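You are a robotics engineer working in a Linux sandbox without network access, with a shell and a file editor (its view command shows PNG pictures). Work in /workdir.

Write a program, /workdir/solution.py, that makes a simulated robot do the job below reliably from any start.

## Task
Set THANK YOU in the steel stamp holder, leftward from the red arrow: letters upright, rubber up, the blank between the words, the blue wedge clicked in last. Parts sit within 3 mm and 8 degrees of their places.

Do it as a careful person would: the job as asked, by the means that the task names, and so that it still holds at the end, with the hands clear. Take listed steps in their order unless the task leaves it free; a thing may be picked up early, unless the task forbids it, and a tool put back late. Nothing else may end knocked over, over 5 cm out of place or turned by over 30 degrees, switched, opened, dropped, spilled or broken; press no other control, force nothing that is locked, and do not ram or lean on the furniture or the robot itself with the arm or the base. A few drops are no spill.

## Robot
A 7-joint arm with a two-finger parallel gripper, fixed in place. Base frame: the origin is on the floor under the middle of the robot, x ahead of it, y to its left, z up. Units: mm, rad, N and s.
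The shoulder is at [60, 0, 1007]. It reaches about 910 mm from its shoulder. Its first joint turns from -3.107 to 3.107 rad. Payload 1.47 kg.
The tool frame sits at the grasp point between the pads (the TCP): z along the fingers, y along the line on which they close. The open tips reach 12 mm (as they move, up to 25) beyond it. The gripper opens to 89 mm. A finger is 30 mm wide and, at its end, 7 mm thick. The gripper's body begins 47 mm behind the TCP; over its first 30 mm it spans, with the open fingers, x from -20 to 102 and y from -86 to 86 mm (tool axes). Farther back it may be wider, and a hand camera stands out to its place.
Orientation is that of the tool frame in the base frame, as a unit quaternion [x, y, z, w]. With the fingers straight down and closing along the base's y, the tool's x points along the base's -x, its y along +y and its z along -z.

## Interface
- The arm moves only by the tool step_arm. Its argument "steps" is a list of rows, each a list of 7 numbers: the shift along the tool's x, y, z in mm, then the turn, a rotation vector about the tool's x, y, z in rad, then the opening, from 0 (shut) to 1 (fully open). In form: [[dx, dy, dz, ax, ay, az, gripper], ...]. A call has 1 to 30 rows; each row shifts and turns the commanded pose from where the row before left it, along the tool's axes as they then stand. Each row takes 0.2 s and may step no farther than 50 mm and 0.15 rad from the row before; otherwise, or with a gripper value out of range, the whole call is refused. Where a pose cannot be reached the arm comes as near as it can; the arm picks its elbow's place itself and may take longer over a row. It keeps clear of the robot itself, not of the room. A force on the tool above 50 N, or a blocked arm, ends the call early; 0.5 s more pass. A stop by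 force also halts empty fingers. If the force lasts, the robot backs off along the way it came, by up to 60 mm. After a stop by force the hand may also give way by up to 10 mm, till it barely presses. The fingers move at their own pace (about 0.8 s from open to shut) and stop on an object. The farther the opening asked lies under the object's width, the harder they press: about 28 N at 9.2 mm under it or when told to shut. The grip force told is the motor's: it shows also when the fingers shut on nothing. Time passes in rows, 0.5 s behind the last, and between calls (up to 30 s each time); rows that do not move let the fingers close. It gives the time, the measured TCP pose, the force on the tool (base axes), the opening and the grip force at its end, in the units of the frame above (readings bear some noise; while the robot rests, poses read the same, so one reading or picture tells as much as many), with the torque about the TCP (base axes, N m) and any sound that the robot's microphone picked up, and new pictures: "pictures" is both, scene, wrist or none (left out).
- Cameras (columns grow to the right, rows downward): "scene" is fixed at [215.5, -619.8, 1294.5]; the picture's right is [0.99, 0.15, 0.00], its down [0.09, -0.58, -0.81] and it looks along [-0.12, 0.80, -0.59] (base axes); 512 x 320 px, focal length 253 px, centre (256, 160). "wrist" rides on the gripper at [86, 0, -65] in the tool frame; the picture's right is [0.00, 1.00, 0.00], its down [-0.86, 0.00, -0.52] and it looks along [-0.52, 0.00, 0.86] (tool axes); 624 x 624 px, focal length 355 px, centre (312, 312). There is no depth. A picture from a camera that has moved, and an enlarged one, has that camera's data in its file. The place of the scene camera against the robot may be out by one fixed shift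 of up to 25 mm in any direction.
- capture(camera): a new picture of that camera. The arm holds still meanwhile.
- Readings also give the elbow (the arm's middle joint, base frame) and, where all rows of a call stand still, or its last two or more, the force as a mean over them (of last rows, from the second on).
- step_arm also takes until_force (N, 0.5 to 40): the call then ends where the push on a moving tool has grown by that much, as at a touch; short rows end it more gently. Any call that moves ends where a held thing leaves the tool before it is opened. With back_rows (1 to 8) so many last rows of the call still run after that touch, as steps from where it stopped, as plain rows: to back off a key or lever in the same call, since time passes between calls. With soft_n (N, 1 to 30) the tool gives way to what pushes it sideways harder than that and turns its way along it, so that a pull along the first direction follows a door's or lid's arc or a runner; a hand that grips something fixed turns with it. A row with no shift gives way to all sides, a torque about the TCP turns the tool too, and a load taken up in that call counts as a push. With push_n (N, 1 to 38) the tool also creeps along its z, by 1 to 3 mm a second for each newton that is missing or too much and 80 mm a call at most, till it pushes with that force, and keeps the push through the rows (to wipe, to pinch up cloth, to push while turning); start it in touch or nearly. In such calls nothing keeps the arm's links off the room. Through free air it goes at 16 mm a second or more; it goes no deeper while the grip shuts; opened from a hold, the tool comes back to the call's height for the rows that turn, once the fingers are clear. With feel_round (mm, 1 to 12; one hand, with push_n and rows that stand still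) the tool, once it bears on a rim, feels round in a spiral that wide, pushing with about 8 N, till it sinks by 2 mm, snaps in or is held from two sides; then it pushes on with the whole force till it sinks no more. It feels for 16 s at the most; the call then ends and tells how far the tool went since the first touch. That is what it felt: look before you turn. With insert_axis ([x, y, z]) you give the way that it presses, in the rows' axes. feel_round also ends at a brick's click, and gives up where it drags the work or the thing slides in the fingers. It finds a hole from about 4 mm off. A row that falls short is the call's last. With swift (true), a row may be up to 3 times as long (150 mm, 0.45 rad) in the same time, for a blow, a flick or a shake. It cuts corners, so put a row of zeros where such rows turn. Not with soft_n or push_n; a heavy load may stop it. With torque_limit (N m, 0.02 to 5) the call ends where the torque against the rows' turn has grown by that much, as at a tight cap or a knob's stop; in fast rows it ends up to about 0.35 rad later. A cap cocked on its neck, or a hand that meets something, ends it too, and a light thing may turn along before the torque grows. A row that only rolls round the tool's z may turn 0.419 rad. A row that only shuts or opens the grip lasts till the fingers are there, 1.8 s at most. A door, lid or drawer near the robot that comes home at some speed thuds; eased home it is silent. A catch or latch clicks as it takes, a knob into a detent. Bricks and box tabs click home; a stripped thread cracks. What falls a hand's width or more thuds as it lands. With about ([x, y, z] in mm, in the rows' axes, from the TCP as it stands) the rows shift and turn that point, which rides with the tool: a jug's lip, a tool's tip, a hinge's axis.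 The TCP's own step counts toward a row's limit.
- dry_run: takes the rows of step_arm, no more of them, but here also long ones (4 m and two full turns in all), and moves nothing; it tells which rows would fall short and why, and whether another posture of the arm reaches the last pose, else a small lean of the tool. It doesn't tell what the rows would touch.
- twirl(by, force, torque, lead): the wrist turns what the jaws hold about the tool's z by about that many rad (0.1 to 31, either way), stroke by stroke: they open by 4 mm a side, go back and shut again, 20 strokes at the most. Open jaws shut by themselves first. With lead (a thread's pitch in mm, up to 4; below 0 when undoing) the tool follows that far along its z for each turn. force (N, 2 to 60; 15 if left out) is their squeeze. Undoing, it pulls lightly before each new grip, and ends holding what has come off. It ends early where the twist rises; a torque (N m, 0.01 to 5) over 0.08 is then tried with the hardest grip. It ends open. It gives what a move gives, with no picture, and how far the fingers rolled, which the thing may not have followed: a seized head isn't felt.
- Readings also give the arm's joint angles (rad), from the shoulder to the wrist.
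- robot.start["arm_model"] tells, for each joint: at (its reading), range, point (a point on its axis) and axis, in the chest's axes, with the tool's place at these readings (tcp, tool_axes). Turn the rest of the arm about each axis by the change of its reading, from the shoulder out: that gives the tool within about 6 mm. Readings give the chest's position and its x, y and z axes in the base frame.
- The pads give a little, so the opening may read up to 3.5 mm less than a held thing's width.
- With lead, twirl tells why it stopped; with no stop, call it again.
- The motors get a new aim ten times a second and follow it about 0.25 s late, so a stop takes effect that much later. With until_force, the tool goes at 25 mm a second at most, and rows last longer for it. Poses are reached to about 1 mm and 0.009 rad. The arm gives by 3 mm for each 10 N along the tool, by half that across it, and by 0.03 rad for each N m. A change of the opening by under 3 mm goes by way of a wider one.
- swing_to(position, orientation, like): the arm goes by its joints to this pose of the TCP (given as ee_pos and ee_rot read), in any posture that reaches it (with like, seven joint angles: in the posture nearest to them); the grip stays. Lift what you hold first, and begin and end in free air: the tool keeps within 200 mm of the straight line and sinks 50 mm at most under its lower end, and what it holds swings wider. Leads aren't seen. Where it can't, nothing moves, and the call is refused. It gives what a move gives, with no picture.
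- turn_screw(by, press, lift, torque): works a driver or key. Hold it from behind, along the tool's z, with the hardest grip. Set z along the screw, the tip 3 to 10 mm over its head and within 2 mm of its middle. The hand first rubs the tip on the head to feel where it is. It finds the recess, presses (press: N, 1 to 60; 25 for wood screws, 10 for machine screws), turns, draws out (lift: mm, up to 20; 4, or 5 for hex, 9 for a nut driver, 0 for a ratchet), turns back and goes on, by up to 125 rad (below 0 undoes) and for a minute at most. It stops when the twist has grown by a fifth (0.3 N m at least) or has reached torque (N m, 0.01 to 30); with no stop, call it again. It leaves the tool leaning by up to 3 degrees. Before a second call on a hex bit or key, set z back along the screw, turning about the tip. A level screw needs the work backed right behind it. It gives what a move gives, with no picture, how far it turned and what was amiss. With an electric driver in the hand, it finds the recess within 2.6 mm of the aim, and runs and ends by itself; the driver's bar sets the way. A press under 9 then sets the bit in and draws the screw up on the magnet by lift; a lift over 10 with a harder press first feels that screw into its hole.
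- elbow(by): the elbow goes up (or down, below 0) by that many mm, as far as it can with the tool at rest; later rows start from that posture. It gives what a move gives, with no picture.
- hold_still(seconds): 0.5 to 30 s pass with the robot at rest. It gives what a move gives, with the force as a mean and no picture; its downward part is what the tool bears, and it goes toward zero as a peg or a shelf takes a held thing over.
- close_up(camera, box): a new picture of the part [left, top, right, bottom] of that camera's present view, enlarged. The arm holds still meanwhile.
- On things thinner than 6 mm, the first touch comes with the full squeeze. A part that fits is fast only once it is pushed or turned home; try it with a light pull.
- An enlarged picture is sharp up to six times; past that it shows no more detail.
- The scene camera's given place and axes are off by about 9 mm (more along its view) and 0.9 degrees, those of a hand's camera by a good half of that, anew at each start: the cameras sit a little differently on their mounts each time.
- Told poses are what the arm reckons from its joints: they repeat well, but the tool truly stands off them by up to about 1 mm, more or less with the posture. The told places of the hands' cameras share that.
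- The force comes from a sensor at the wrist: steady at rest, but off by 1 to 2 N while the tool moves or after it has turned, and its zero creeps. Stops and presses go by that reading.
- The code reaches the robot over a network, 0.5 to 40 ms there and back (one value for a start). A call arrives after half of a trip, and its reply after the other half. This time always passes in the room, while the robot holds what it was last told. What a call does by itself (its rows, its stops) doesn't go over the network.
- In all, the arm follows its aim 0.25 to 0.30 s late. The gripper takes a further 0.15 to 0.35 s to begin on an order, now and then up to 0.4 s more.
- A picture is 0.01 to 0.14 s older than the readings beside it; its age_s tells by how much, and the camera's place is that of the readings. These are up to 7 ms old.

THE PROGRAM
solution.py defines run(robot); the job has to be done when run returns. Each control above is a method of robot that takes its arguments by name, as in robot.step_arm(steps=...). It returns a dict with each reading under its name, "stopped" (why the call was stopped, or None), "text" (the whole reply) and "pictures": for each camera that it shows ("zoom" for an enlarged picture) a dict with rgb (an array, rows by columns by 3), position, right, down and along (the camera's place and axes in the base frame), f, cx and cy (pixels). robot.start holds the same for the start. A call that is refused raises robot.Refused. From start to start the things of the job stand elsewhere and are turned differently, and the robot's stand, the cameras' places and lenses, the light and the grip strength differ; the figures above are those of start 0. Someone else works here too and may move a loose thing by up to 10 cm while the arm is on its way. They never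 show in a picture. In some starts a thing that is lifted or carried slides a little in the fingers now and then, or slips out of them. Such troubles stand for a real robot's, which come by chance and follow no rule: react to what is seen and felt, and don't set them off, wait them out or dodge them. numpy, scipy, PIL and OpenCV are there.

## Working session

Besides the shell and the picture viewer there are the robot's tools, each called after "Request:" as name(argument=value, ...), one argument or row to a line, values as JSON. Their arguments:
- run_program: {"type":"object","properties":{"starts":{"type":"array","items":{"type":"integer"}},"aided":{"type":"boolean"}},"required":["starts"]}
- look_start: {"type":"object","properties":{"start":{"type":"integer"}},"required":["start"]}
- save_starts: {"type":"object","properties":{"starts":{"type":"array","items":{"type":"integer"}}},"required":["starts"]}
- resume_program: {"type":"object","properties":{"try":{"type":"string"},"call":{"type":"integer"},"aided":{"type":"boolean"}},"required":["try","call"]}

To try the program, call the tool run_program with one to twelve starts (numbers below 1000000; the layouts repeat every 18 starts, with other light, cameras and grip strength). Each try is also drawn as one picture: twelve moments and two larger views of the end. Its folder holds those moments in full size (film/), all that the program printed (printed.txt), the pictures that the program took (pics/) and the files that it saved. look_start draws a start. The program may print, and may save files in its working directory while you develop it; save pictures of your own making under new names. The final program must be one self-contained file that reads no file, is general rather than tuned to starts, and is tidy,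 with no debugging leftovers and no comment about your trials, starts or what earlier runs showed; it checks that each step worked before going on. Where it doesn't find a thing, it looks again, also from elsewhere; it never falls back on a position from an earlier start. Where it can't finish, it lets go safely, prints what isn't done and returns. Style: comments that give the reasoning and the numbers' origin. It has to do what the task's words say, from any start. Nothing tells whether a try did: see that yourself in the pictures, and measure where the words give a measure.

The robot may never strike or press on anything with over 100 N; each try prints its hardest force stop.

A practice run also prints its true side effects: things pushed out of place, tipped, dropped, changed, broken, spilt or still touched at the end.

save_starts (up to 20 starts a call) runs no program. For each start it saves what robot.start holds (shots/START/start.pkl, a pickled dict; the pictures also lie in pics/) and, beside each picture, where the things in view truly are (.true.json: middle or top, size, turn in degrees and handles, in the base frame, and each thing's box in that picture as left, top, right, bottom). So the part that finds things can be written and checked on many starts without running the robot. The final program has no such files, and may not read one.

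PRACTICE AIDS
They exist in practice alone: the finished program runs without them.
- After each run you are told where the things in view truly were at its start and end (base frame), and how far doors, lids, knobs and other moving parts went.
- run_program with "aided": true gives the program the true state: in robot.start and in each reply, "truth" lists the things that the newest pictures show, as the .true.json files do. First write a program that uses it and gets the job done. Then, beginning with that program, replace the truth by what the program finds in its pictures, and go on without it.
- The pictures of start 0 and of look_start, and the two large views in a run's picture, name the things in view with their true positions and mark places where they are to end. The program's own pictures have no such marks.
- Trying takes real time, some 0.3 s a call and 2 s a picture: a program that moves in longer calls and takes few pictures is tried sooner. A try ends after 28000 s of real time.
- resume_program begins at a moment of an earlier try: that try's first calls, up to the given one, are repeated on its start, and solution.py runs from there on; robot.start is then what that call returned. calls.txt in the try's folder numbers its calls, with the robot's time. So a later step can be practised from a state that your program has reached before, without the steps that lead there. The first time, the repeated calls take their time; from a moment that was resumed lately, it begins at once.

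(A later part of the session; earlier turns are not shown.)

```bash
cd /workdir && cat src/50_plan.py src/60_arm.py
```

```text
# ---------------------------------------------------------------------------------- planning
MARGIN = 1.5            # room to keep beyond the hand's boxes, which are 1 mm too large themselves


@dataclass(frozen=True, eq=False)
class Transfer:
    """One move of a part: the tool's pose as it takes the part, and where the part is to end."""
    part: Thing
    tool: Pose
    width: float
    opening: float
    goal: Pose
    final: bool


def clearance(tools, width, opening, things, table_z):
    """For each tool pose, the least room between the hand and anything else (separating axes)."""
    middles, halves = hand_boxes(opening, stroke=(opening - width) / 2 + 1)
    down = tools.R[:, 2]
    room = tools.p[:, 2] + (down @ middles.T - abs(down) @ halves.T).min(1) - table_z
    for thing in things:
        near = np.flatnonzero((room > 0) & (thing.gap(tools.p) < 160))
        box = tools[near].inverse @ thing.pose
        own = np.swapaxes(box.R, 1, 2)
        axes = np.concatenate([np.broadcast_to(np.eye(3), own.shape), own, *(np.cross(a, own) for a in np.eye(3))], 1)
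        axes = axes / (norm(axes)[..., None] + 1e-6)
        gaps = (abs(axes @ box.p[..., None] - axes @ middles.T) - abs(axes) @ halves.T
                - (abs(axes @ box.R) @ thing.size / 2)[..., None])
        room[near] = np.minimum(room[near], gaps.max(1).min(1))
    return room


def grasps(part, table):
    """All free ways to take the part, as (axis gripped, opening, tool poses, their merits)."""
    found, foot = [], part.corners()[:, 2].min()
    for axis in np.flatnonzero(abs(part.pose.R[2]) < 0.6):
        closing = part.pose.R[:, axis]
        # At this offset the part stands 3 mm proud of the 30 mm pads, to meet its neighbour first.
        offset = 18 - part.size[0] / 2
        side, pitch, shift, height = grid([-1, 1], np.radians([-35, -28, -14, 0, 14, 28, 40, 50, 56, 62]),
                                          offset * np.array([-1.4, -1, -0.5, 0, 0.5, 1, 1.4]),
                                          [2.5, 6, 11, 17, 20.5]).T
        heading = bearing(closing) + side * np.pi / 2
        roll = turn(np.arcsin(closing[2]) * level(bearing(closing) - np.pi / 2))
        axes = roll @ hand_axes(heading, pitch)
        rise = foot + height + 16 * abs(np.sin(pitch)) - part.pose.p[2]
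        tips = part.pose.p + spin(heading)[..., 0] * shift[:, None] + np.outer(rise, roll[:, 2])
        tools = Pose(tips - TIP * axes[..., 2], axes)

        face = np.roll(grid([0], *[np.linspace(-0.46, 0.46, 12)] * 2), axis, 1) * part.size
        on_pad = (tools.inverse @ part.pose)(face)
        hold = ((abs(on_pad[..., 0]) < 15) & (on_pad[..., 2] < TIP)).mean(1) * part.size.prod() / part.size[axis]
        usable = (hold > 105) & in_reach(tools)
        tools, merit = tools[usable], (np.minimum(hold, 240) / 60 - 3 * abs(pitch))[usable]
        for play in (12, 6):
            room = clearance(tools, part.size[axis], part.size[axis] + play, table.obstacles(part), table.z)
            free = room > MARGIN
            if free.any():
                found.append((axis, part.size[axis] + play, tools[free],
                              (merit + 0.4 * np.minimum(room, play / 2))[free]))
    return found


def transfers(part, ways, goals, table, final=False):
    """For each goal that some grasp serves, the best such move; best first."""
    things, rated = table.obstacles(part), []
    if final:
        things = row_obstacles(part.name, table, part)
    for goal in goals:
        options = []
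        for axis, opening, tools, merit in ways:
            ends = goal @ part.pose.inverse @ tools
            # Only a grip across the slot centres the part as finely as the slot's play asks.
            fit = in_reach(ends) & (abs(ends.R[:, 2, 1]) < 0.05)
            fit &= (lean_of(ends) < 0.3) & (axis == 1) if final else lean_of(ends) < 1.1
            fit[fit] = clearance(ends[fit], part.size[axis], part.size[axis] + 10, things, table.z) > MARGIN
            if fit.any():
                worth = np.where(fit, merit - 0.3 * abs(twist_of(ends)), -np.inf)
                options.append((worth.max(), Transfer(part, tools[worth.argmax()], part.size[axis], opening, goal, final)))
        rated += sorted(options, key=lambda option: -option[0])[:1]
    return [move for _, move in sorted(rated, key=lambda option: -option[0])]


def row_obstacles(name, table, part=None):
    """What the hand must miss at this part's place; the parts before it will be pushed up tight."""
    before = ROW[:ROW.index(name)]
    return [thing for thing in table.obstacles(part) if thing.name not in before] + [table.place(n) for n in before]


def uprightness(part, pose=None):
    """1 for standing, 0 for lying, -1 for upside down."""
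    up = (pose or part.pose).R[2, 2]
    return round(abs(up) if part.name in ("blank", "wedge") else up)


def resting_poses(part, patch):
    rests = [np.eye(3)] + [turn(np.pi / 2 * normal) for normal in NORMALS if not normal[2]] + [turn([np.pi, 0, 0])]
    return [Pose(patch + abs(rest[2]) @ part.size / 2 * UP, spin(yaw) @ rest)
            for rest in rests for yaw in np.radians(np.arange(0, 360, 30))]


def advance(part, table):
    """Moves that get the part into its place or, if it is down, nearer to standing."""
    ways = grasps(part, table)
    if uprightness(part) == 1:
        if part.name in ROW:
            yield from transfers(part, ways, table.place(part.name).twins(), table, final=True)
        return
    for patch in table.free_patches(table.obstacles(part)):
        goals = [pose for pose in resting_poses(part, patch) if uprightness(part, pose) > uprightness(part)]
        yield from transfers(part, ways, goals, table)


def clear_away(part, table):
    """Moves that set the part down on a free patch, no less upright than it is."""
    ways = grasps(part, table)
    for patch in table.free_patches(table.obstacles()):
        goals = [pose for pose in resting_poses(part, patch) if uprightness(part, pose) >= uprightness(part)]
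        yield from transfers(part, ways, goals, table)


def next_transfers(part, table):
    """Moves to try in turn: ahead; else to a patch from which it goes ahead; else a neighbour away."""
    yield from advance(part, table)
    without = copy.copy(table)
    without.parts = [other for other in table.parts if other is not part]
    for move in clear_away(part, table):
        if any(advance(replace(part, pose=move.goal), without)):
            yield move
    for other in sorted(without.parts, key=lambda other: (table.is_set(other.name), norm(other.pose.p - part.pose.p))):
        if other.name in ROW + ["block"] and norm(other.pose.p - part.pose.p) < 70:
            yield from clear_away(other, table)


# ---------------------------------------------------------------------------------- the arm
class Arm:
    """Moves, the grip and pictures.

    Rows count from the commanded pose, which is never told and which the tool misses by a scatter
    of about 0.5 mm.  So `aim` follows the rows sent and is drawn part of the way to each reading.
    """

    def __init__(self, robot):
        self.robot = robot
        self.mount = Pose(np.zeros(3), np.eye(3))
        self.white = None
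        self.grip = 1.0
        self.sounds = []
        self.note(robot.start)
        self.aim = self.tool
        self.first_view = self.view(robot.start["pictures"]["wrist"])

    def note(self, reply):
        self.reply = reply
        self.tool = Pose(np.array(reply["ee_pos"], float), Rotation.from_quat(reply["ee_rot"]).as_matrix())
        self.opening = float(reply["grip_width"])
        self.sounds += [line for line in reply["text"].splitlines() if line.startswith("heard")]

    def path(self, start, goal, stride, turn_stride=0.125):
        """Poses along the straight line, turning the way round that the last joint allows."""
        twist = -self.reply["joint angles"][6] if start is self.aim else 0.0
        near = bearing(start.p - SHOULDER)
        far = near + wrap(bearing(goal.p - SHOULDER) - near)
        swing = far + wrap(heading_of(goal.R) - far) - near - twist - wrap(heading_of(start.R) - near - twist)
        lean = turn_vector((spin(swing) @ start.R).T @ goal.R)
        count = int(np.ceil(max(norm(goal.p - start.p) / stride, np.hypot(swing, norm(lean)) / turn_stride, 1)))
        # Long moves begin and end with half a row, to spare what is held a jolt.
        shares = np.r_[np.arange(0.5, count), count] if count > 2 and stride > 6 else np.arange(count) + 1
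        return [Pose(start.p + s * (goal.p - start.p), spin(s * swing) @ start.R @ turn(s * lean))
                for s in shares / count]

    def rows(self, poses):
        steps = [a.inverse @ b for a, b in zip([self.aim, *poses], poses)]
        return [[*step.p.tolist(), *turn_vector(step.R).tolist(), self.grip] for step in steps]

    def follow(self, poses, **options):
        """Go through the poses, a row for each; returns why that was stopped, or None."""
        for first in range(0, len(poses), 30):
            batch = poses[first:first + 30]
            self.note(self.robot.step_arm(steps=self.rows(batch), pictures="none", **options))
            start, goal = self.aim, batch[-1]
            miss = turn_vector(goal.R.T @ self.tool.R)
            axes = goal.R @ turn(0.25 * miss) if norm(miss) < 0.02 else self.tool.R
            if self.reply["stopped"] or "out of reach" in self.reply["text"]:
                self.aim = Pose(self.tool.p, axes)
                return self.reply["stopped"] or "out of reach"
            # An error in the aim's axes adds to that of its place with the length of the move.
            trust = 0.4 if norm(goal.p - start.p) < 100 and norm(self.tool.p - goal.p) < 2 else 0.8
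            self.aim = Pose(goal.p + trust * (self.tool.p - goal.p), axes)
        return None

    def move(self, goal, stride=40.0):
        """Go straight there through free air."""
        trouble = self.follow(self.path(self.aim, goal, stride))
        if trouble or norm(self.tool.p - goal.p) > 6:
            raise Setback(f"a move fell short ({trouble})")

    def feel(self, goal, force, stride=1.5):
        """Go toward the goal until the push has grown by this force; tells whether it was stopped."""
        return self.follow(self.path(self.aim, goal, stride), until_force=force) is not None

    def fly(self, goal):
        """Go there by the joints, high above the table.

        Straight moves let the elbow drift out sideways; this also brings it back up, with the arm
        in one upright plane.
        """
        toward = float(bearing(goal.p - SHOULDER))
        like = [toward, 0.2, 0.0, 1.9, 0.0, 0.9, float(wrap(toward - heading_of(goal.R)))]
        try:
            self.note(self.robot.swing_to(position=goal.p.tolist(), like=like,
                                          orientation=Rotation.from_matrix(goal.R).as_quat().tolist()))
        except self.robot.Refused:
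            return self.move(goal)
        if self.reply["stopped"] or norm(self.tool.p - goal.p) > 6:
            self.aim = self.tool
            raise Setback(f"a swing fell short ({self.reply['stopped']})")
        self.aim = goal

    def set_opening(self, opening):
        self.grip = float(np.clip(opening / FULL_OPENING, 0, 1))
        self.follow([self.aim] * 2)

    def can_pass(self, goals):
        """Ask the robot whether straight moves get it through these poses."""
        poses = []
        for start, goal in zip([self.aim, *goals], goals):
            poses += self.path(start, goal, 400.0, 0.8)
        return "fall short" not in self.robot.dry_run(steps=self.rows(poses))["text"]

    def view(self, picture):
        return View(picture, self.tool, self.opening, self.mount, self.white)

    def picture(self):
        return self.view(self.robot.capture(camera="wrist")["pictures"]["wrist"])

    def close_up(self, points):
        """An enlarged picture that takes in these points, as far as the camera's view does."""
        pixels = self.first_view.pixels(points, self.tool @ Pose(EYE, EYE_AXES) @ self.mount)
        pixels = np.clip(pixels, 0, PICTURE)
        side = int(np.clip(np.ptp(pixels, axis=0).max(), PICTURE / 6, PICTURE - 2))
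        left, top = (int(x) for x in np.clip((pixels.min(0) + pixels.max(0) - side) / 2, 0, PICTURE - side))
        reply = self.robot.close_up(camera="wrist", box=[left, top, left + side, top + side])
        return self.view(reply["pictures"]["zoom"])


def aimed(eye, heading, pitch):
    """The tool's pose(s) with the camera at this place."""
    axes = hand_axes(heading, pitch)
    return Pose(eye - axes @ EYE, axes)
```

```bash
cd /workdir && cat src/70_job.py; cat dev/debug.py dev/lib.py dev/show.py
```

```text
def above(tool, height):
    """The pose raised by this much, and drawn in toward the robot if it would leave its reach."""
    inward = -level(bearing(tool.p - SHOULDER))
    poses = [tool.shifted(height * UP + by * inward) for by in (0, 20, 40)]
    return next((pose for pose in poses if in_reach(pose)), poses[0])


# ---------------------------------------------------------------------------------- the job
CARRY = 62.0            # a carried part's foot clears the tallest thing about, a wedge on the holder
LOOK_RADIUS = 58.0      # what one pair of close-ups covers: all that an upright hand could touch


class Job:
    def __init__(self, robot):
        self.arm = Arm(robot)
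        self.table = None
        self.held = None            # the part in the hand, with its pose in the tool frame
        self.just_seen = None       # the middle of the latest close-ups, while nothing was touched
        self.surveys = 0
        self.clicked = False

    # ------------------------------------------------------------------------------ looking
    def look_out(self, azimuth, out, z):
        """A wide picture straight down; the hand's pitch keeps the fingers out of its far half."""
        self.arm.fly(aimed(np.r_[(SHOULDER + out * level(azimuth))[:2], z], azimuth, 0.62))
        return self.arm.picture()

    def find_holder(self):
        """Search all round for the label, at the height at which the hand began, and calibrate on it."""
        ahead, z = bearing(self.arm.tool.p - SHOULDER), self.arm.tool.p[2]
        for out, aside in itertools.product((500, 600, 440), (0, 0.7, 1.4, -0.7, -1.4)):
            view = self.look_out(ahead + aside, out, z + 120)
            rough = find_label(view, z - np.arange(170, 470, 10.0))
            holder = rough and self.calibrate_on(rough)
            if holder:
                return holder
        raise GiveUp("the holder was not found")

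    def calibrate_on(self, holder):
        """Look at the label from many sides; None if the pictures disagree, as when it was moved."""
        azimuth = bearing(holder.p - SHOULDER)
        across = azimuth + wrap(2 * (bearing(holder.R[:, 1]) - azimuth)) / 2
        sightings = []
        for aside, pitch, slant in ((0, 0.45, 0.05), (0, 0, 0.4), (1.57, 0, 0.38), (1.57, 0.6, -0.25),
                                    (-1.2, 0.65, -0.3), (-1.57, 0, 0.38), (-1.57, -0.3, 0.65)):
            eye = holder([0, LABEL_Y, RIM]) + 270 * (np.cos(slant) * UP + np.sin(slant) * level(across + aside))
            tool = aimed(eye, across + aside, pitch)
            if in_reach(tool):
                self.arm.fly(tool)
                view = self.arm.close_up(holder(grid([-115, 115], [LABEL_Y - 25, LABEL_Y + 25], [RIM])))
                seen = find_label(view, holder.p[2] + np.arange(-30, 31, 6.0))
                marks = label_marks(view, seen) if seen else []
                if len(marks) > 4:
                    sightings.append((view, marks))
        if len(sightings) < 4:
            return None
        mount, holder, error = calibrate(sightings, holder)
        DEBUG("CAL", len(sightings), mount.p, turn_vector(mount.R) * 1000, holder(HOLDER_MIDDLE), error)
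        if error > 0.8:
            return None
        # Most of what lies beside the holder is bare table, which gives the camera's colour cast.
        beside = holder(grid(np.arange(-100, 101, 5), [-70, -50, 35, 50], [0]))
        colours = np.vstack([view.sample(view.rgb, beside) for view, _ in sightings])
        colours = colours[colours.min(1) > 30]
        self.arm.mount, self.arm.white = mount, np.median(colours / colours[:, 1:2], 0)
        return holder

    def sight_holder(self, view):
        """Update the holder's pose from the picture, wherever it is in it; tells whether it was seen."""
        pose = refit_holder(view, self.table.holder)
        if not pose:
            rough = find_label(view, [self.table.z])
            if rough:
                middle = view.point(view.pixels(rough([0, LABEL_Y, RIM])), self.table.z + RIM)
                rough = rough.shifted(middle - rough([0, LABEL_Y, RIM]))
                pose = refit_holder(view, rough) or rough
        if pose:
            self.table.follow_holder(pose)
        return bool(pose)

    def survey(self):
        """Map the table afresh, each time from other places, and look closely at what is new on it."""
        table, out, aside = self.table, (480, 560, 440)[self.surveys % 3], (0, 0.2)[self.surveys % 2]
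        self.surveys += 1
        azimuth = bearing(table.holder.p - SHOULDER) + aside
        views = [self.look_out(azimuth + step, out, table.z + 440) for step in (1.0, 0.5, 0, -0.5, -1.0)]
        any(self.sight_holder(view) for view in (views[2], views[3], views[1]))
        spots = table.chart(views)
        DEBUG("MAP", table, views, spots)
        for _ in range(20):
            # Once all is found, only what might be in the hand's way is still worth a look.
            wanted = [part for part in table.parts if part.name in ROW + ["block"] and not table.is_set(part.name)]
            lost = sum(not table.part(name) for name in ROW) - sum(part.name == "block" for part in wanted)
            spots = [p for p in spots if lost > 0 or any(part.gap(p) < 130 for part in wanted)]
            if not spots:
                break
            group = np.array([p for p in spots if norm(p - spots[0]) < 80])
            centre = (group.min(0) + group.max(0) + spots[0]) / 3
            self.inspect(centre)
            spots = [p for p in spots[1:] if norm(p - centre) > LOOK_RADIUS - 8]

    def inspect(self, point):
        """Replace what is known around the point by what two close-ups, 170 mm apart, show there."""
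        arm, table = self.arm, self.table
        centre = np.r_[point[:2], table.z]
        azimuth, out = bearing(centre - SHOULDER), norm((centre - SHOULDER)[:2])
        # Away from the holder and the rack the hand stays above bottles and the like.
        height = np.interp(min(fixture.gap(centre) for fixture in table.fixtures), [130, 230], [290, 430])
        middle = np.r_[(SHOULDER + np.clip(out - 50, 350, 720) * level(azimuth))[:2], table.z + height]
        eyes = [middle + side * 85 * level(azimuth + np.pi / 2) for side in (1, -1)]
        ring = centre + np.array([(LOOK_RADIUS + 18) * level(a) + z * UP for a, z in grid(np.arange(12) * np.pi / 6, [0, 38])])
        views = []
        for eye in sorted(eyes, key=lambda eye: norm(eye - arm.tool.p)):
            arm.fly(above(aimed(eye, azimuth, np.interp(out, [330, 500, 850], [0.1, 0.33, 0.6])), 0))
            views.append(arm.close_up(ring))
        found = find_parts(views, centre, LOOK_RADIUS, table.supports)
        DEBUG("PAIR", views, centre, found, table)
        single = {part.name for part in found} - {"block", "blank"}
        table.parts = found + [old for old in table.parts if norm((old.pose.p - centre)[:2]) > LOOK_RADIUS - 8
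                               and old.name not in single and all(new.gap(old.pose.p) > 2 for new in found)]
        self.just_seen = centre
        return views

    def inspect_row(self, name):
        """Look at the row around this part's place, and at the holder in the same pictures."""
        table = self.table
        views = self.inspect(table.place(name).pose.p)
        poses = [pose for pose in (refit_holder(view, table.holder) for view in views) if pose]
        if not poses:
            raise Setback("the holder is not where it was")
        table.holder = Pose(np.mean([pose.p for pose in poses], 0), poses[0].R)
        DEBUG("ROW", [(p.name, table.place(p.name).pose.inverse(p.pose.p)) for p in table.parts if p.name in ROW and table.fixtures[0].gap(p.pose.p) < 0])

    def look_in_hand(self):
        """Measure how the part sits between the pads: it may have slid or tipped along them."""
        arm = self.arm
        part = replace(self.held, pose=arm.tool @ self.held.pose)
        view = arm.close_up(part.corners(9))
        judge, fill = part_judge(view, part, np.ones_like(view.open))
        fits = [settle(judge, part.pose, [reach, 0.4, reach], [0, reach / 20, 0], arm.tool.R) for reach in (1, 3, 6)]
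        pose, rating = settle(judge, max(fits, key=lambda fit: fit[1])[0], [0.6, 0.2, 0.6], [0, 0.03, 0], arm.tool.R)
        DEBUG("HAND", view, replace(part, pose=pose), (pose.p - part.pose.p) @ arm.tool.R, np.degrees(turn_vector(pose.R @ part.pose.R.T) @ arm.tool.R), [round(f[1], 2) for f in fits], fill(pose))
        if fill(pose) < 0.3:
            raise Setback(f"{part.name} is not seen in the hand")
        self.held = replace(part, pose=arm.tool.inverse @ pose)

    # ------------------------------------------------------------------------------ handling
    def take(self, move):
        arm, part = self.arm, move.part
        self.just_seen = None
        arm.fly(above(move.tool, 130))
        arm.grip = move.opening / FULL_OPENING
        arm.move(move.tool.shifted(55 * UP))

        # A last look, as the part may have been moved meanwhile.
        view = arm.close_up(part.corners(12))
        nearer = [other for other in self.table.parts
                  if norm(other.pose.p - view.eye.p) < norm(part.pose.p - view.eye.p)]
        cover = max(cover for _, cover in self.table.supports(part.pose.p))
        judge, fill = part_judge(view, part, unhidden(view, nearer), cover)
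        pose, _ = settle(judge, part.pose, [1.5, 1.5, 0], [0, 0, 0.05])
        DEBUG("GLANCE", view, replace(part, pose=pose), (pose.p - part.pose.p) @ arm.tool.R, np.degrees(turn_vector(pose.R @ part.pose.R.T)), fill(pose), arm.opening)
        if fill(pose) < 0.3 or norm(pose.p - part.pose.p) > 5:
            raise Setback(f"{part.name} is not where it was")

        # This slanted look and the pair from above are about equally good.
        tool = move.tool.shifted((pose.p - part.pose.p) / 2)
        if arm.feel(tool, 5, stride=4):
            raise Setback(f"the hand met something on its way down to {part.name}")
        arm.set_opening(0)
        if abs(arm.opening - move.width) > 3.5:
            arm.set_opening(move.opening)
            raise Setback(f"the fingers did not shut on {part.name} as they should")
        grip = arm.tool.inverse @ part.pose.shifted(tool.p - move.tool.p)
        self.held = replace(part, pose=Pose(grip.p * [1, 0, 1], move.tool.R.T @ part.pose.R))
        if arm.feel(tool.shifted(15 * UP), 7, stride=3):
            self.release()
            raise Setback(f"{part.name} did not come up freely")
        self.table.parts.remove(part)
        arm.move(tool.shifted(CARRY * UP), stride=20)

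    def carry(self, goal):
        """Move the held part there, level; a leaning hand turns by way of the upright."""
        arm = self.arm
        route = [goal]
        if max(lean_of(arm.aim), lean_of(goal)) > 0.3:
            middle = (arm.aim.p + goal.p) / 2 + 15 * UP
            heading = bearing(middle - SHOULDER) + (twist_of(arm.aim) + twist_of(goal)) / 2
            route.insert(0, above(Pose(middle, hand_axes(heading)), 0))
        if arm.can_pass(route):
            for pose in route:
                arm.move(pose, stride=30)
        else:
            arm.move(above(arm.aim, 70))
            arm.fly(above(goal, 70))
            arm.move(goal)
        if arm.opening < 8:
            raise Setback(f"{self.held.name} has slipped out of the hand")

    def release(self):
        self.held = None
        self.arm.set_opening(self.arm.opening + 10)

    def withdraw(self):
        """Rise straight out from among the parts, then on to where the arm may swing, and open."""
        arm = self.arm
        low = self.table.z + 110 - arm.tool.p[2]
        if low > 0:
            arm.move(arm.aim.shifted(low * UP), stride=12)
        arm.grip = 1.0
        arm.move(above(arm.aim, max(self.table.z + 180 - arm.tool.p[2], 0)))

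    def set_down(self, wished=None):
        """Stand the held part on bare table: as wished if the grip allows, else as upright as it does."""
        arm, table = self.arm, self.table

        def end():
            goals = [pose for patch in table.free_patches(table.obstacles()) for pose in resting_poses(self.held, patch)]
            goals.sort(key=lambda pose: norm(turn_vector(pose.R @ self.held.pose.R.T @ arm.tool.R.T)) / 4
                       + norm(pose.p - arm.tool.p) / 1000 - uprightness(self.held, pose))
            for goal in filter(None, [wished, *goals]):
                tool = goal @ self.held.pose.inverse
                if (in_reach(tool) and lean_of(tool) < 1.2 and abs(tool.R[2, 1]) < 0.1
                        and clearance(tool[None], arm.opening, arm.opening + 10, table.obstacles(), table.z) > -1):
                    return tool
            raise GiveUp(f"there is no room to set {self.held.name} down")

        self.carry(end().shifted(CARRY * UP))
        with suppress(Setback):     # it has to go down in any case
            self.look_in_hand()
        tool = end()
        if norm((tool.p - arm.tool.p)[:2]) > 10 or norm(turn_vector(tool.R.T @ arm.tool.R)) > 0.2:
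            self.carry(tool.shifted(CARRY * UP))
        if not arm.feel(tool.shifted(6 * UP), 4, stride=4):
            arm.feel(tool.shifted(-5 * UP), 2.5, stride=0.6)
        part = replace(self.held, pose=arm.tool @ self.held.pose)
        DEBUG("DOWN", arm.tool.p - tool.p)
        self.release()
        table.parts.append(part)
        self.withdraw()
        self.inspect(part.pose.p)

    def line_up(self, move):
        """Look at the label and the held part from one pose, so that the camera's errors cancel.

        Returns the tool's pose that has the part at its place.
        """
        arm, table, name = self.arm, self.table, move.part.name
        way_round = table.place(name).pose.inverse @ move.goal

        def home():
            return table.place(name).pose @ way_round @ self.held.pose.inverse

        for _ in range(2):
            # From 165 mm the picture has 125 mm of label beside the part; these stretches hold enough marks.
            x = np.clip(table.holder.inverse(table.place(name).pose.p)[0], -35, 30)
            tool = home()
            ray = tool.R @ EYE_AXES @ [0, -0.34, 0.94]
            self.carry(Pose(table.holder([x, LABEL_Y - 6, RIM]) - 165 * ray - tool.R @ EYE, tool.R))
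            pose = refit_holder(arm.close_up(table.holder(grid([x - 70, x + 70], [-34, -12], [RIM]))), table.holder)
            if pose:
                DEBUG("LABEL", table.holder.inverse(pose.p), np.degrees(bearing(pose.R[:, 0])))
                table.follow_holder(pose)
                self.look_in_hand()
                return home()
            azimuth = bearing(table.holder.p - SHOULDER)
            self.carry(aimed(table.holder.p + 300 * UP + 30 * level(azimuth), azimuth, 0.2))
            if not self.sight_holder(arm.picture()):
                break
        raise Setback("the holder is not where it was")

    def insert(self, move):
        arm, table, name = self.arm, self.table, move.part.name
        home = self.line_up(move)
        room = clearance(home[None], move.width, move.width + 10, row_obstacles(name, table), table.z)
        DEBUG("ROOM", room)
        if room <= 0 or lean_of(home) > 0.5:
            raise Setback(f"{name} sits too badly in the hand to go into the slot")

        def at(along, across, up):
            return home.shifted(table.holder.R @ [along, across, up])

        # A letter goes down 4 mm short of its neighbour.  The wedge passes the U at 3.3 mm and then
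        # moves to the middle of its gap, 1.4 mm from either side.
        passing, entering = (-0.5, 1.3) if name == "wedge" else (-4, -4)
        depth = RIM - SLOT_FLOOR
        arm.move(at(passing, 0, 46), stride=20)
        if arm.feel(at(passing, 0, depth + 7), 4, stride=3):
            raise Setback(f"{name} met something above the slot")
        arm.sounds.clear()
        for across in (0, 0.6, -0.6, 1.2, -1.2, 1.8, -1.8):     # steps finer than the play of 0.8
            arm.move(at(entering, across, depth + 4), stride=2)
            arm.feel(at(entering, across, -4), 4, stride=0.8)
            DEBUG("ENTER", across, (arm.tool.p - home.p) @ table.holder.R, arm.reply["wrist_force"], arm.sounds)
            if arm.tool.p[2] - home.p[2] < depth - 4:
                break
        else:
            raise Setback(f"{name} did not find the slot")
        if name == "wedge":
            self.press_wedge()
        else:
            # Lift it off the floor and push it up to the row, gently, as the holder stands loose.
            arm.move(arm.aim.shifted(1.5 * UP))
            arm.feel(arm.aim.shifted(8 * table.holder.R[:, 0]), 2.5, stride=0.5)
            DEBUG("SLIDE", (arm.tool.p - home.p) @ table.holder.R, arm.reply["wrist_force"])
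        table.parts.append(replace(self.held, pose=arm.tool @ self.held.pose))
        self.release()
        self.withdraw()
        self.inspect_row(ROW[np.clip(ROW.index(name) - 1, 1, 7)])

    def press_wedge(self):
        arm = self.arm
        for force in (10, 20, 30):
            arm.feel(arm.aim.shifted(-14 * UP), force, stride=0.8)
            DEBUG("PRESS", force, arm.tool.p, arm.reply["wrist_force"], arm.sounds)
            if arm.sounds:
                break
        self.clicked = bool(arm.sounds)
        for _ in range(14):
            if arm.reply["wrist_force"][2] < -3:
                break
            arm.move(arm.aim.shifted(0.7 * UP))
            DEBUG("PULL", arm.tool.p, arm.reply["wrist_force"], arm.sounds)
        arm.feel(arm.aim.shifted(-14 * UP), 10, stride=0.8)
        DEBUG("PRESS", arm.tool.p, arm.reply["wrist_force"], arm.sounds)

    def free_hand(self):
        """After a setback: set down what is still held, and get clear."""
        arm = self.arm
        if self.held and arm.opening > 8:
            foot = replace(self.held, pose=arm.tool @ self.held.pose).corners()[:, 2].min()
            arm.move(arm.aim.shifted(max(self.table.z + CARRY - foot, 0) * UP), stride=10)
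            self.set_down()
        else:
            self.held = None
            self.withdraw()

    # ------------------------------------------------------------------------------ the whole
    def undone(self):
        return [name for name in ROW
                if not (self.table and self.table.is_set(name)) or name == "wedge" and not self.clicked]

    def step(self):
        """One move that brings the first part that is not yet set nearer to its place."""
        table, name = self.table, self.undone()[0]
        part = table.part(name) or table.part("block")
        if not part:
            raise Setback(f"{name} is not found")
        if self.just_seen is None or norm((part.pose.p - self.just_seen)[:2]) > 12:
            self.inspect(part.pose.p)
            return
        move = next(next_transfers(part, table), None)
        if not move:
            raise Setback(f"there is no way to get hold of {name}")
        DEBUG("MOVE", move.part.name, move.final, move.width, move.opening, np.degrees(np.arcsin(move.tool.R[2, 0])), (move.tool.inverse @ move.part.pose).p, move.goal.p)
        self.take(move)
        if move.final:
            self.insert(move)
        else:
            self.set_down(move.goal)
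        if self.undone() in ([], ["wedge"]):
            self.inspect_row(ROW[2])    # the row's first half has been out of sight for a while

    def work(self):
        self.table = Table(self.find_holder())
        upset = True
        # A smooth job takes 20 to 30 steps and one survey.
        for _ in range(120):
            try:
                if upset:
                    self.free_hand()
                    self.survey()
                    upset = False
                if not self.undone():
                    return
                self.step()
            except Setback as setback:
                print(f"Looking again: {setback}.")
                upset = True
                if self.surveys > 14:
                    break
        raise GiveUp("too many steps failed")


def run(robot):
    job = Job(robot)
    try:
        job.work()
        print("THANK YOU is set and the wedge has clicked in.")
    except (GiveUp, Setback, robot.Refused) as reason:
        if job.table:
            with suppress(GiveUp, Setback, robot.Refused):
                job.free_hand()
        print(f"Not finished: {reason}.  Not set: {', '.join(job.undone())}.")


import pickle, time, builtins, traceback
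np.set_printoptions(precision=2,suppress=True,linewidth=200,legacy='1.25')
_S=dict(f=None,n=0,calls=0,dump=[],truth={})
def _draw(v,things):
    im=np.ascontiguousarray(v.rgb.astype(np.uint8))
    for t in things:
        px=v.pixels(t.corners())
        for i,j in itertools.combinations(range(8),2):
            if (CORNERS[i]!=CORNERS[j]).sum()==1: cv2.line(im,tuple((px[i]*16).astype(int).tolist()),tuple((px[j]*16).astype(int).tolist()),(0,255,0) if CORNERS[i,2]+CORNERS[j,2]==2 else (0,255,255),1,cv2.LINE_AA,4)
        cv2.putText(im,t.name,tuple(px.max(0).astype(int).tolist()),0,.5,(255,255,0))
    return im
def _pk(x):
    if isinstance(x,View): return ('View',dict(rgb=cv2.imencode('.png',x.rgb.astype(np.uint8))[1],f=x.f,cx=x.middle[0]+.5,cy=x.middle[1]+.5,position=x.told.p,right=x.told.R[:,0],down=x.told.R[:,1],along=x.told.R[:,2]),_pk(x.tool),x.opening,_pk(x.told.inverse@x.eye),x.white)
    if isinstance(x,Pose): return ('Pose',x.p,x.R)
    if isinstance(x,Thing): return ('Thing',x.name,_pk(x.pose))
    if isinstance(x,Table): return ('Table',_pk(x.holder),_pk(x.rack),_pk(x.parts))
    if isinstance(x,list): return [_pk(y) for y in x]
    return x
def _sh(x):
    if isinstance(x,(View,Table)): return ''
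    if isinstance(x,Thing): return f'{x.name}{x.pose.p.round(1)}y{np.degrees(bearing(x.pose.R[:,0])):.0f}u{x.pose.R[2,2]:.2f}'
    if isinstance(x,(list,tuple)): return ' '.join(_sh(y) for y in x)
    if isinstance(x,float): return f'{x:.2f}'
    return str(x)
def DEBUG(*a):
    if not _S['f']: _S['f']=open('dbg.txt','w'); _S['d']=open('dump.pkl','wb')
    if a[0] in('PAIR','HAND','GLANCE','MAP','LABELV'):
        pickle.dump((_S['calls'],_pk(list(a))),_S['d']); _S['d'].flush()
        if a[0]=='MAP': a=('MAP',len(a[3]))
    builtins.print(f"[{_S['calls']}]",_sh(a),file=_S['f'],flush=True)
def print(*a): builtins.print(*a); DEBUG('PRINT',*a)
class Spy:
    def __init__(s,r): s.r=r; s.start=r.start if 'wrist' in r.start['pictures'] else {**r.start,'pictures':r.capture(camera='wrist')['pictures']}; s.Refused=r.Refused
    def __getattr__(s,n):
        def f(**k):
            _S['calls']+=1
            try: o=getattr(s.r,n)(**k)
            except s.Refused as e: DEBUG('REFUSED',n,str(e)[:150]); raise
            if o.get('stopped') and 'until_force' not in k: DEBUG('STOP',n,o['stopped'])
            elif o.get('stopped') and 'push' not in o['stopped'] and 'force' not in o['stopped']: DEBUG('STOP',n,o['stopped'])
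            for l in o['text'].splitlines():
                if l.startswith('heard') or 'out of reach' in l or 'fall short' in l: DEBUG('TEXT',n,l[:200])
            for t in o.get('truth',[]):
                if 'block' in t['name'] or 'wedge' in t['name'] or 'stamp' in t['name']:
                    k=(t['centre'],t['yaw'],t['tilt'])
                    if _S['truth'].get(t['name'])!=k: DEBUG('   true',t['name'],k)
                    _S['truth'][t['name']]=k
            return o
        return f
_run=run
def run(robot):
    t=time.process_time()
    try: _run(Spy(robot))
    except Exception: DEBUG(traceback.format_exc()); raise
    finally: DEBUG('CPU',time.process_time()-t)
import pickle,glob,time,sys
import numpy as np
np.set_printoptions(precision=2,suppress=True,linewidth=170)
for f in sorted(glob.glob('/workdir/src/*.py')): exec(compile(open(f).read(),f,'exec'))
from PIL import Image
I=Pose(np.zeros(3),np.eye(3))
def load(run):
    return pickle.load(open(f'/workdir/runs/{run}/log.pkl','rb'))
def mk(l,mount=I,white=None): return View(l['pic'],Pose(l['p'],l['R']),l['opening'],mount,white)
def save(a,name='/workdir/dev/a.png'): Image.fromarray(np.clip(a,0,255).astype(np.uint8)).save(name)
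def mont(ims,n,name='/workdir/dev/a.png'):
    ims=[np.dstack([i]*3) if i.ndim==2 else i for i in ims]
    H=max(i.shape[0] for i in ims);W=max(i.shape[1] for i in ims)
    ims=[np.pad(i,((0,H-i.shape[0]),(0,W-i.shape[1]),(0,0))) for i in ims]
    while len(ims)%n: ims.append(ims[0]*0)
    save(np.vstack([np.hstack(ims[i:i+n]) for i in range(0,len(ims),n)]),name)
RUNS=['009_start7','009_start3','011_start6','011_start8']
import os
def setup(run):
    d=load(run); f=f'/tmp/cal_{run}.pkl'
    if not os.path.exists(f):
        S=[]
        for l in d['log']:
            if l['tag']=='calib':
                v=mk(l); r=find_label(v,760+np.arange(-30,31,6.))
                if r: S.append((v,label_marks(v,r))); holder=r
        mount,holder,err=calibrate(S,holder)
        ring=holder(grid(np.arange(-100,101,5),[-55,-45,35,45],[0]))
        c=np.vstack([v.sample(v.rgb,ring) for v,m in S]); c=c[c.min(1)>20]
        white=np.median(c/c[:,1:2],0)
        pickle.dump((mount.p,mount.R,holder.p,holder.R,white),open(f,'wb'))
    a,b,c,e,white=pickle.load(open(f,'rb'))
    return d,Pose(a,b),Pose(c,e),white
def short(n): return n.split()[1].upper() if n.startswith('letter') and 'block' in n else 'blank' if 'blank' in n else 'wedge' if 'wedge' in n else None
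np.set_printoptions(legacy='1.25')
def DEBUG(*a): print('    ',*a)
def draw(v,things,im=None):
    im=np.ascontiguousarray(v.rgb.astype(np.uint8)) if im is None else im
    for t in things:
        px=v.pixels(t.corners())
        for i,j in itertools.combinations(range(8),2):
            if (CORNERS[i]!=CORNERS[j]).sum()==1: cv2.line(im,tuple((px[i]*16).astype(int)),tuple((px[j]*16).astype(int)),(0,255,0) if CORNERS[i,2]+CORNERS[j,2]==2 else (0,255,255),1,cv2.LINE_AA,4)
        cv2.putText(im,t.name,tuple(px.max(0).astype(int)),0,.5,(255,255,0))
    return im
def tablemap(t,views):
    im=np.zeros(t.ground.shape,np.float32); best=np.full(im.shape[:2],1e9)
    for v in views:
        dist=np.where(v.sample(v.open,t.ground)>.99,norm(t.ground-v.eye.p),1e9); m=dist<best; im[m]=v.sample(v.rgb,t.ground)[m]; best=np.minimum(best,dist)
    im[t.room>0,1]+=20; im[t.room>35,1]+=40; im=np.ascontiguousarray(im.clip(0,255).astype(np.uint8))
    px=lambda p:tuple(np.round((p-t.ground[0,0])[:2]/t.STEP).astype(int).tolist())
    for p in t.spots: cv2.circle(im,px(p),9,(255,255,0))
    for p in t.free_patches(t.fixtures+t.parts): cv2.circle(im,px(p),5,(0,0,255),-1)
    for f in t.fixtures+t.parts: cv2.polylines(im,[cv2.convexHull(np.array([px(c) for c in f.corners()]))],True,(0,255,255))
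    return im[::-1]
def unpk(x):
    if isinstance(x,list): return [unpk(y) for y in x]
    if isinstance(x,tuple) and x and isinstance(x[0],str):
        if x[0]=='Pose': return Pose(x[1],x[2])
        if x[0]=='Thing': return Thing(x[1],unpk(x[2]))
        if x[0]=='View': return View(dict(x[1],rgb=cv2.imdecode(x[1]['rgb'],1)),unpk(x[2]),x[3],unpk(x[4]),x[5])
        if x[0]=='Table':
            t=Table(unpk(x[1])); t.rack=unpk(x[2]); t.parts=unpk(x[3]); return t
    return x
def dump(run,kinds=None,calls=None):
    f=open(f'/workdir/runs/{run}/dump.pkl','rb')
    while True:
        try: c,a=pickle.load(f)
        except EOFError: return
        if (kinds is None or a[0] in kinds) and (calls is None or c in calls): yield c,unpk(a)
exec(open('/workdir/dev/lib.py').read())
run,kinds,size,n=sys.argv[1],sys.argv[2].split(','),int(sys.argv[3]),int(sys.argv[4]); calls=set()
for a in sys.argv[5:]:
    calls|=set(range(*map(int,a.split('-')))) if '-' in a else {int(a)}
ims=[]
for c,a in dump(run,kinds,calls or None):
    if a[0]=='PAIR': new=[draw(v,a[3]) for v in a[1]]
    elif a[0]=='MAP':
        t=a[1]; P=t.parts; t.chart(a[2]); t.spots=a[3]; t.parts=P; new=[np.ascontiguousarray(tablemap(t,a[2]))]
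    else: new=[draw(a[1],[a[2]] if isinstance(a[2],Thing) else [])]
    for im in new:
        cv2.putText(im,f'{a[0]} {c}',(5,25),0,.8,(255,255,0),2); ims.append(cv2.resize(im,(size,size),interpolation=cv2.INTER_AREA))
mont(ims,n)
```

```bash
cd /workdir && ls runs; grep -n "HAND\|GLANCE\|true\|MOVE\|ENTER\|SLIDE\|ROW\|LABEL\|ROOM" runs/012_start6/dbg.txt | head -90; python dev/show.py 012_start6 HAND,GLANCE 500 3 84 92 116 124 144 152
```

```text
002_start1
003_start3
004_start0
005_start3
006_start0
007_start0
008_start0
009_start3
009_start7
010_start9
011_start6
011_start8
012_start6
013_start6
014_start6
1:[1]    true letter t block 468.00 251.00 777.00 -119.00 0
2:[1]    true letter h block 472.00 197.00 777.00 -57.00 0
3:[1]    true letter a block 498.00 300.00 777.00 -165.00 0
4:[1]    true letter n block 803.00 93.00 777.00 -38.00 0
5:[1]    true letter k block 776.00 58.00 777.00 -132.00 0
6:[1]    true blank stamp block 581.00 85.00 776.00 48.00 0
7:[1]    true letter y block 658.00 13.00 777.00 36.00 0
8:[1]    true letter o block 407.00 331.00 777.00 150.00 0
9:[1]    true letter u block 693.00 -16.00 777.00 12.00 0
10:[1]    true blue wedge 816.00 128.00 767.00 35.00 90
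11:[1]    true letter f block 546.00 215.00 785.00 -45.00 0
12:[1]    true letter e block 658.00 191.00 785.00 -45.00 0
13:[1]    true letter stamp rack 658.00 191.00 767.00 -45.00 0
14:[1]    true letter l block 667.00 269.00 785.00 -45.00 0
15:[1]    true steel stamp holder 488.00 417.00 769.00 -45.00 0
63:[81] MOVE T True 22.00 34.00 0.00 [-9.   0.  25.2] [548.56 364.01 781.2 ]
64:[84] GLANCE  T[467.9 250.7 775.2]y-120u1.00 [-0.45 -0.89 -0.  ] [ 0.    0.   -0.16] 0.44 33.90
65:[86]    true letter t block 469.00 251.00 777.00 -120.00 0
66:[87]    true letter t block 469.00 251.00 793.00 -120.00 0
67:[88]    true letter t block 468.00 250.00 840.00 -120.00 0
68:[90]    true letter t block 537.00 335.00 850.00 -46.00 0
69:[91] LABEL [-0.15  0.19  0.  ] -45.41
70:[92] HAND  T[539.1 333.2 846.1]y-46u1.00 [-2.34 -0.21  1.51] [-0.    1.13 -0.  ] 1.79 1.79 1.79 0.60
71:[92] ROOM [5.94]
72:[93]    true letter t block 545.00 368.00 832.00 -45.00 1
73:[94]    true letter t block 544.00 369.00 804.00 -45.00 1
74:[95]    true letter t block 544.00 369.00 801.00 -45.00 1
75:[96]    true letter t block 544.00 369.00 794.00 -45.00 1
76:[96] ENTER 0 [-4.   -0.82  8.85] 0.20 0.00 -0.10 
77:[97]    true letter t block 545.00 371.00 801.00 -45.00 1
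78:[98]    true letter t block 545.00 370.00 795.00 -45.00 1
79:[98] ENTER 0.60 [-3.95  1.38 10.55] -0.10 0.00 0.50 
80:[99]    true letter t block 544.00 369.00 801.00 -45.00 1
81:[100]    true letter t block 543.00 369.00 783.00 -45.00 1
82:[100] ENTER -0.60 [-4.71 -0.54 -1.35] 0.00 0.00 0.50 
83:[101]    true letter t block 543.00 369.00 784.00 -45.00 1
84:[102]    true letter t block 548.00 365.00 784.00 -45.00 1
85:[102] SLIDE [ 1.58 -0.56 -0.25] -0.90 0.80 0.10
86:[103]    true letter t block 548.00 364.00 783.00 -45.00 0
89:[109] ROW T [-0.02  0.11  0.  ]
95:[113] MOVE H True 22.00 34.00 0.00 [ 9.  -0.  25.2] [535.63 377.31 781.2 ]
96:[116] GLANCE  H[472.3 196.  775.2]y122u1.00 [ 0.35 -0.37 -0.  ] [ 0.    0.   -0.41] 0.39 34.30
97:[119]    true letter h block 473.00 197.00 793.00 -57.00 0
98:[120]    true letter h block 472.00 197.00 840.00 -57.00 0
99:[122]    true letter h block 460.00 412.00 849.00 135.00 0
100:[123] LABEL [ 0.25 -1.31  0.  ] -45.38
101:[124] HAND  H[458.4 413.2 844.6]y-45u1.00 [-1.23  0.47  2.45] [ 0.   1.5 -0. ] 1.79 1.80 1.80 0.55
102:[124] ROOM [0.12]
103:[125]    true letter h block 534.00 377.00 831.00 134.00 1
104:[126]    true letter h block 534.00 377.00 804.00 134.00 1
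105:[127]    true letter h block 534.00 377.00 802.00 134.00 1
106:[128]    true letter h block 533.00 379.00 783.00 134.00 1
107:[128] ENTER 0 [-4.95  0.25 -2.33] 0.20 -0.10 0.70 
108:[129]    true letter h block 533.00 379.00 785.00 134.00 1
109:[130]    true letter t block 548.00 364.00 783.00 -45.00 1
110:[130]    true letter h block 535.00 377.00 785.00 134.00 1
111:[130] SLIDE [-2.33  0.2  -0.63] -0.40 1.20 -0.20
112:[131]    true letter t block 548.00 364.00 783.00 -45.00 0
113:[131]    true letter h block 535.00 378.00 783.00 135.00 0
117:[137] ROW H [-0.97 -0.03  0.  ] T [-0.23 -0.12  0.  ]
120:[141] MOVE A True 22.00 34.00 0.00 [-9.   0.  25.2] [523.93 389.35 781.2 ]
121:[144] GLANCE  A[497.2 299.6 775.2]y-166u1.00 [-0.96 -0.44  0.  ] [ 0.    0.   -0.36] 0.45 33.90
122:[146]    true letter a block 498.00 299.00 777.00 -165.00 0
123:[147]    true letter a block 497.00 299.00 792.00 -165.00 0
124:[148]    true letter a block 497.00 299.00 839.00 -165.00 0
125:[150]    true letter a block 538.00 334.00 850.00 -45.00 0
126:[151] LABEL [-0.85 -0.5   0.  ] -45.42
127:[152] HAND  A[541.6 330.4 843.3]y-45u1.00 [-4.54 -0.34  4.61] [-0.    4.22  0.  ] 1.85 1.88 1.88 0.65
128:[152] ROOM [7.58]
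129:[153]    true letter a block 517.00 396.00 833.00 -45.00 4
130:[154]    true letter a block 517.00 396.00 806.00 -45.00 4
131:[155]    true letter a block 517.00 396.00 803.00 -45.00 4
132:[156]    true letter a block 516.00 397.00 784.00 -45.00 4
133:[156] ENTER 0 [-5.24 -0.16 -3.61] -0.50 -0.50 0.70 
134:[157]    true letter a block 516.00 397.00 785.00 -45.00 4
135:[158]    true letter a block 519.00 393.00 786.00 -45.00 4
136:[158] SLIDE [-0.01 -0.26 -1.71] -0.30 -0.30 -0.10
137:[159]    true letter a block 520.00 392.00 783.00 -44.00 0
142:[165] ROW H [-1.    0.05  0.  ] T [-0.26 -0.01  0.  ] A [-3.68 -0.06  0.  ]
147:[169] MOVE A True 22.00 34.00 0.00 [ 9.   0.  25.2] [523.24 389.24 781.2 ]
148:[172] GLANCE  A[520.  391.8 781.2]y-45u1.00 [-0.31  0.63 -0.  ] [ 0.    0.   -0.53] 0.04 34.30
175:[204] MOVE N True 22.00 28.00 14.00 [ 7.8   0.   31.13] [509.29 402.46 781.2 ]
176:[207] GLANCE  N[802.9  91.9 775.2]y-39u1.00 [-0.51  0.26 -0.13] [ 0.    0.   -0.32] 0.24 28.30
192:[231] MOVE N True 22.00 28.00 14.00 [ 7.8   0.   31.13] [511.21 402.13 781.2 ]
193:[234] GLANCE  N[803.2  92.1 775.2]y-39u1.00 [ 0.24 -0.2   0.06] [ 0.    0.   -0.39] 0.23 28.00
218:[259] MOVE N True 22.00 28.00 14.00 [ 7.8   0.   31.13] [509.85 402.13 781.2 ]
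219:[262] GLANCE  N[802.9  91.8 775.2]y-39u1.00 [-0.76  0.2  -0.19] [ 0.    0.   -0.37] 0.24 28.00
247:[290] MOVE N True 22.00 28.00 14.00 [ 7.8   0.   31.13] [510.06 402.03 781.2 ]
248:[293] GLANCE  N[802.9  91.9 775.2]y141u1.00 [-0.26 -0.13 -0.06] [ 0.    0.   -0.18] 0.23 28.00
286:[326] MOVE N True 22.00 28.00 14.00 [ 7.8   0.   31.13] [510.39 401.89 781.2 ]
```

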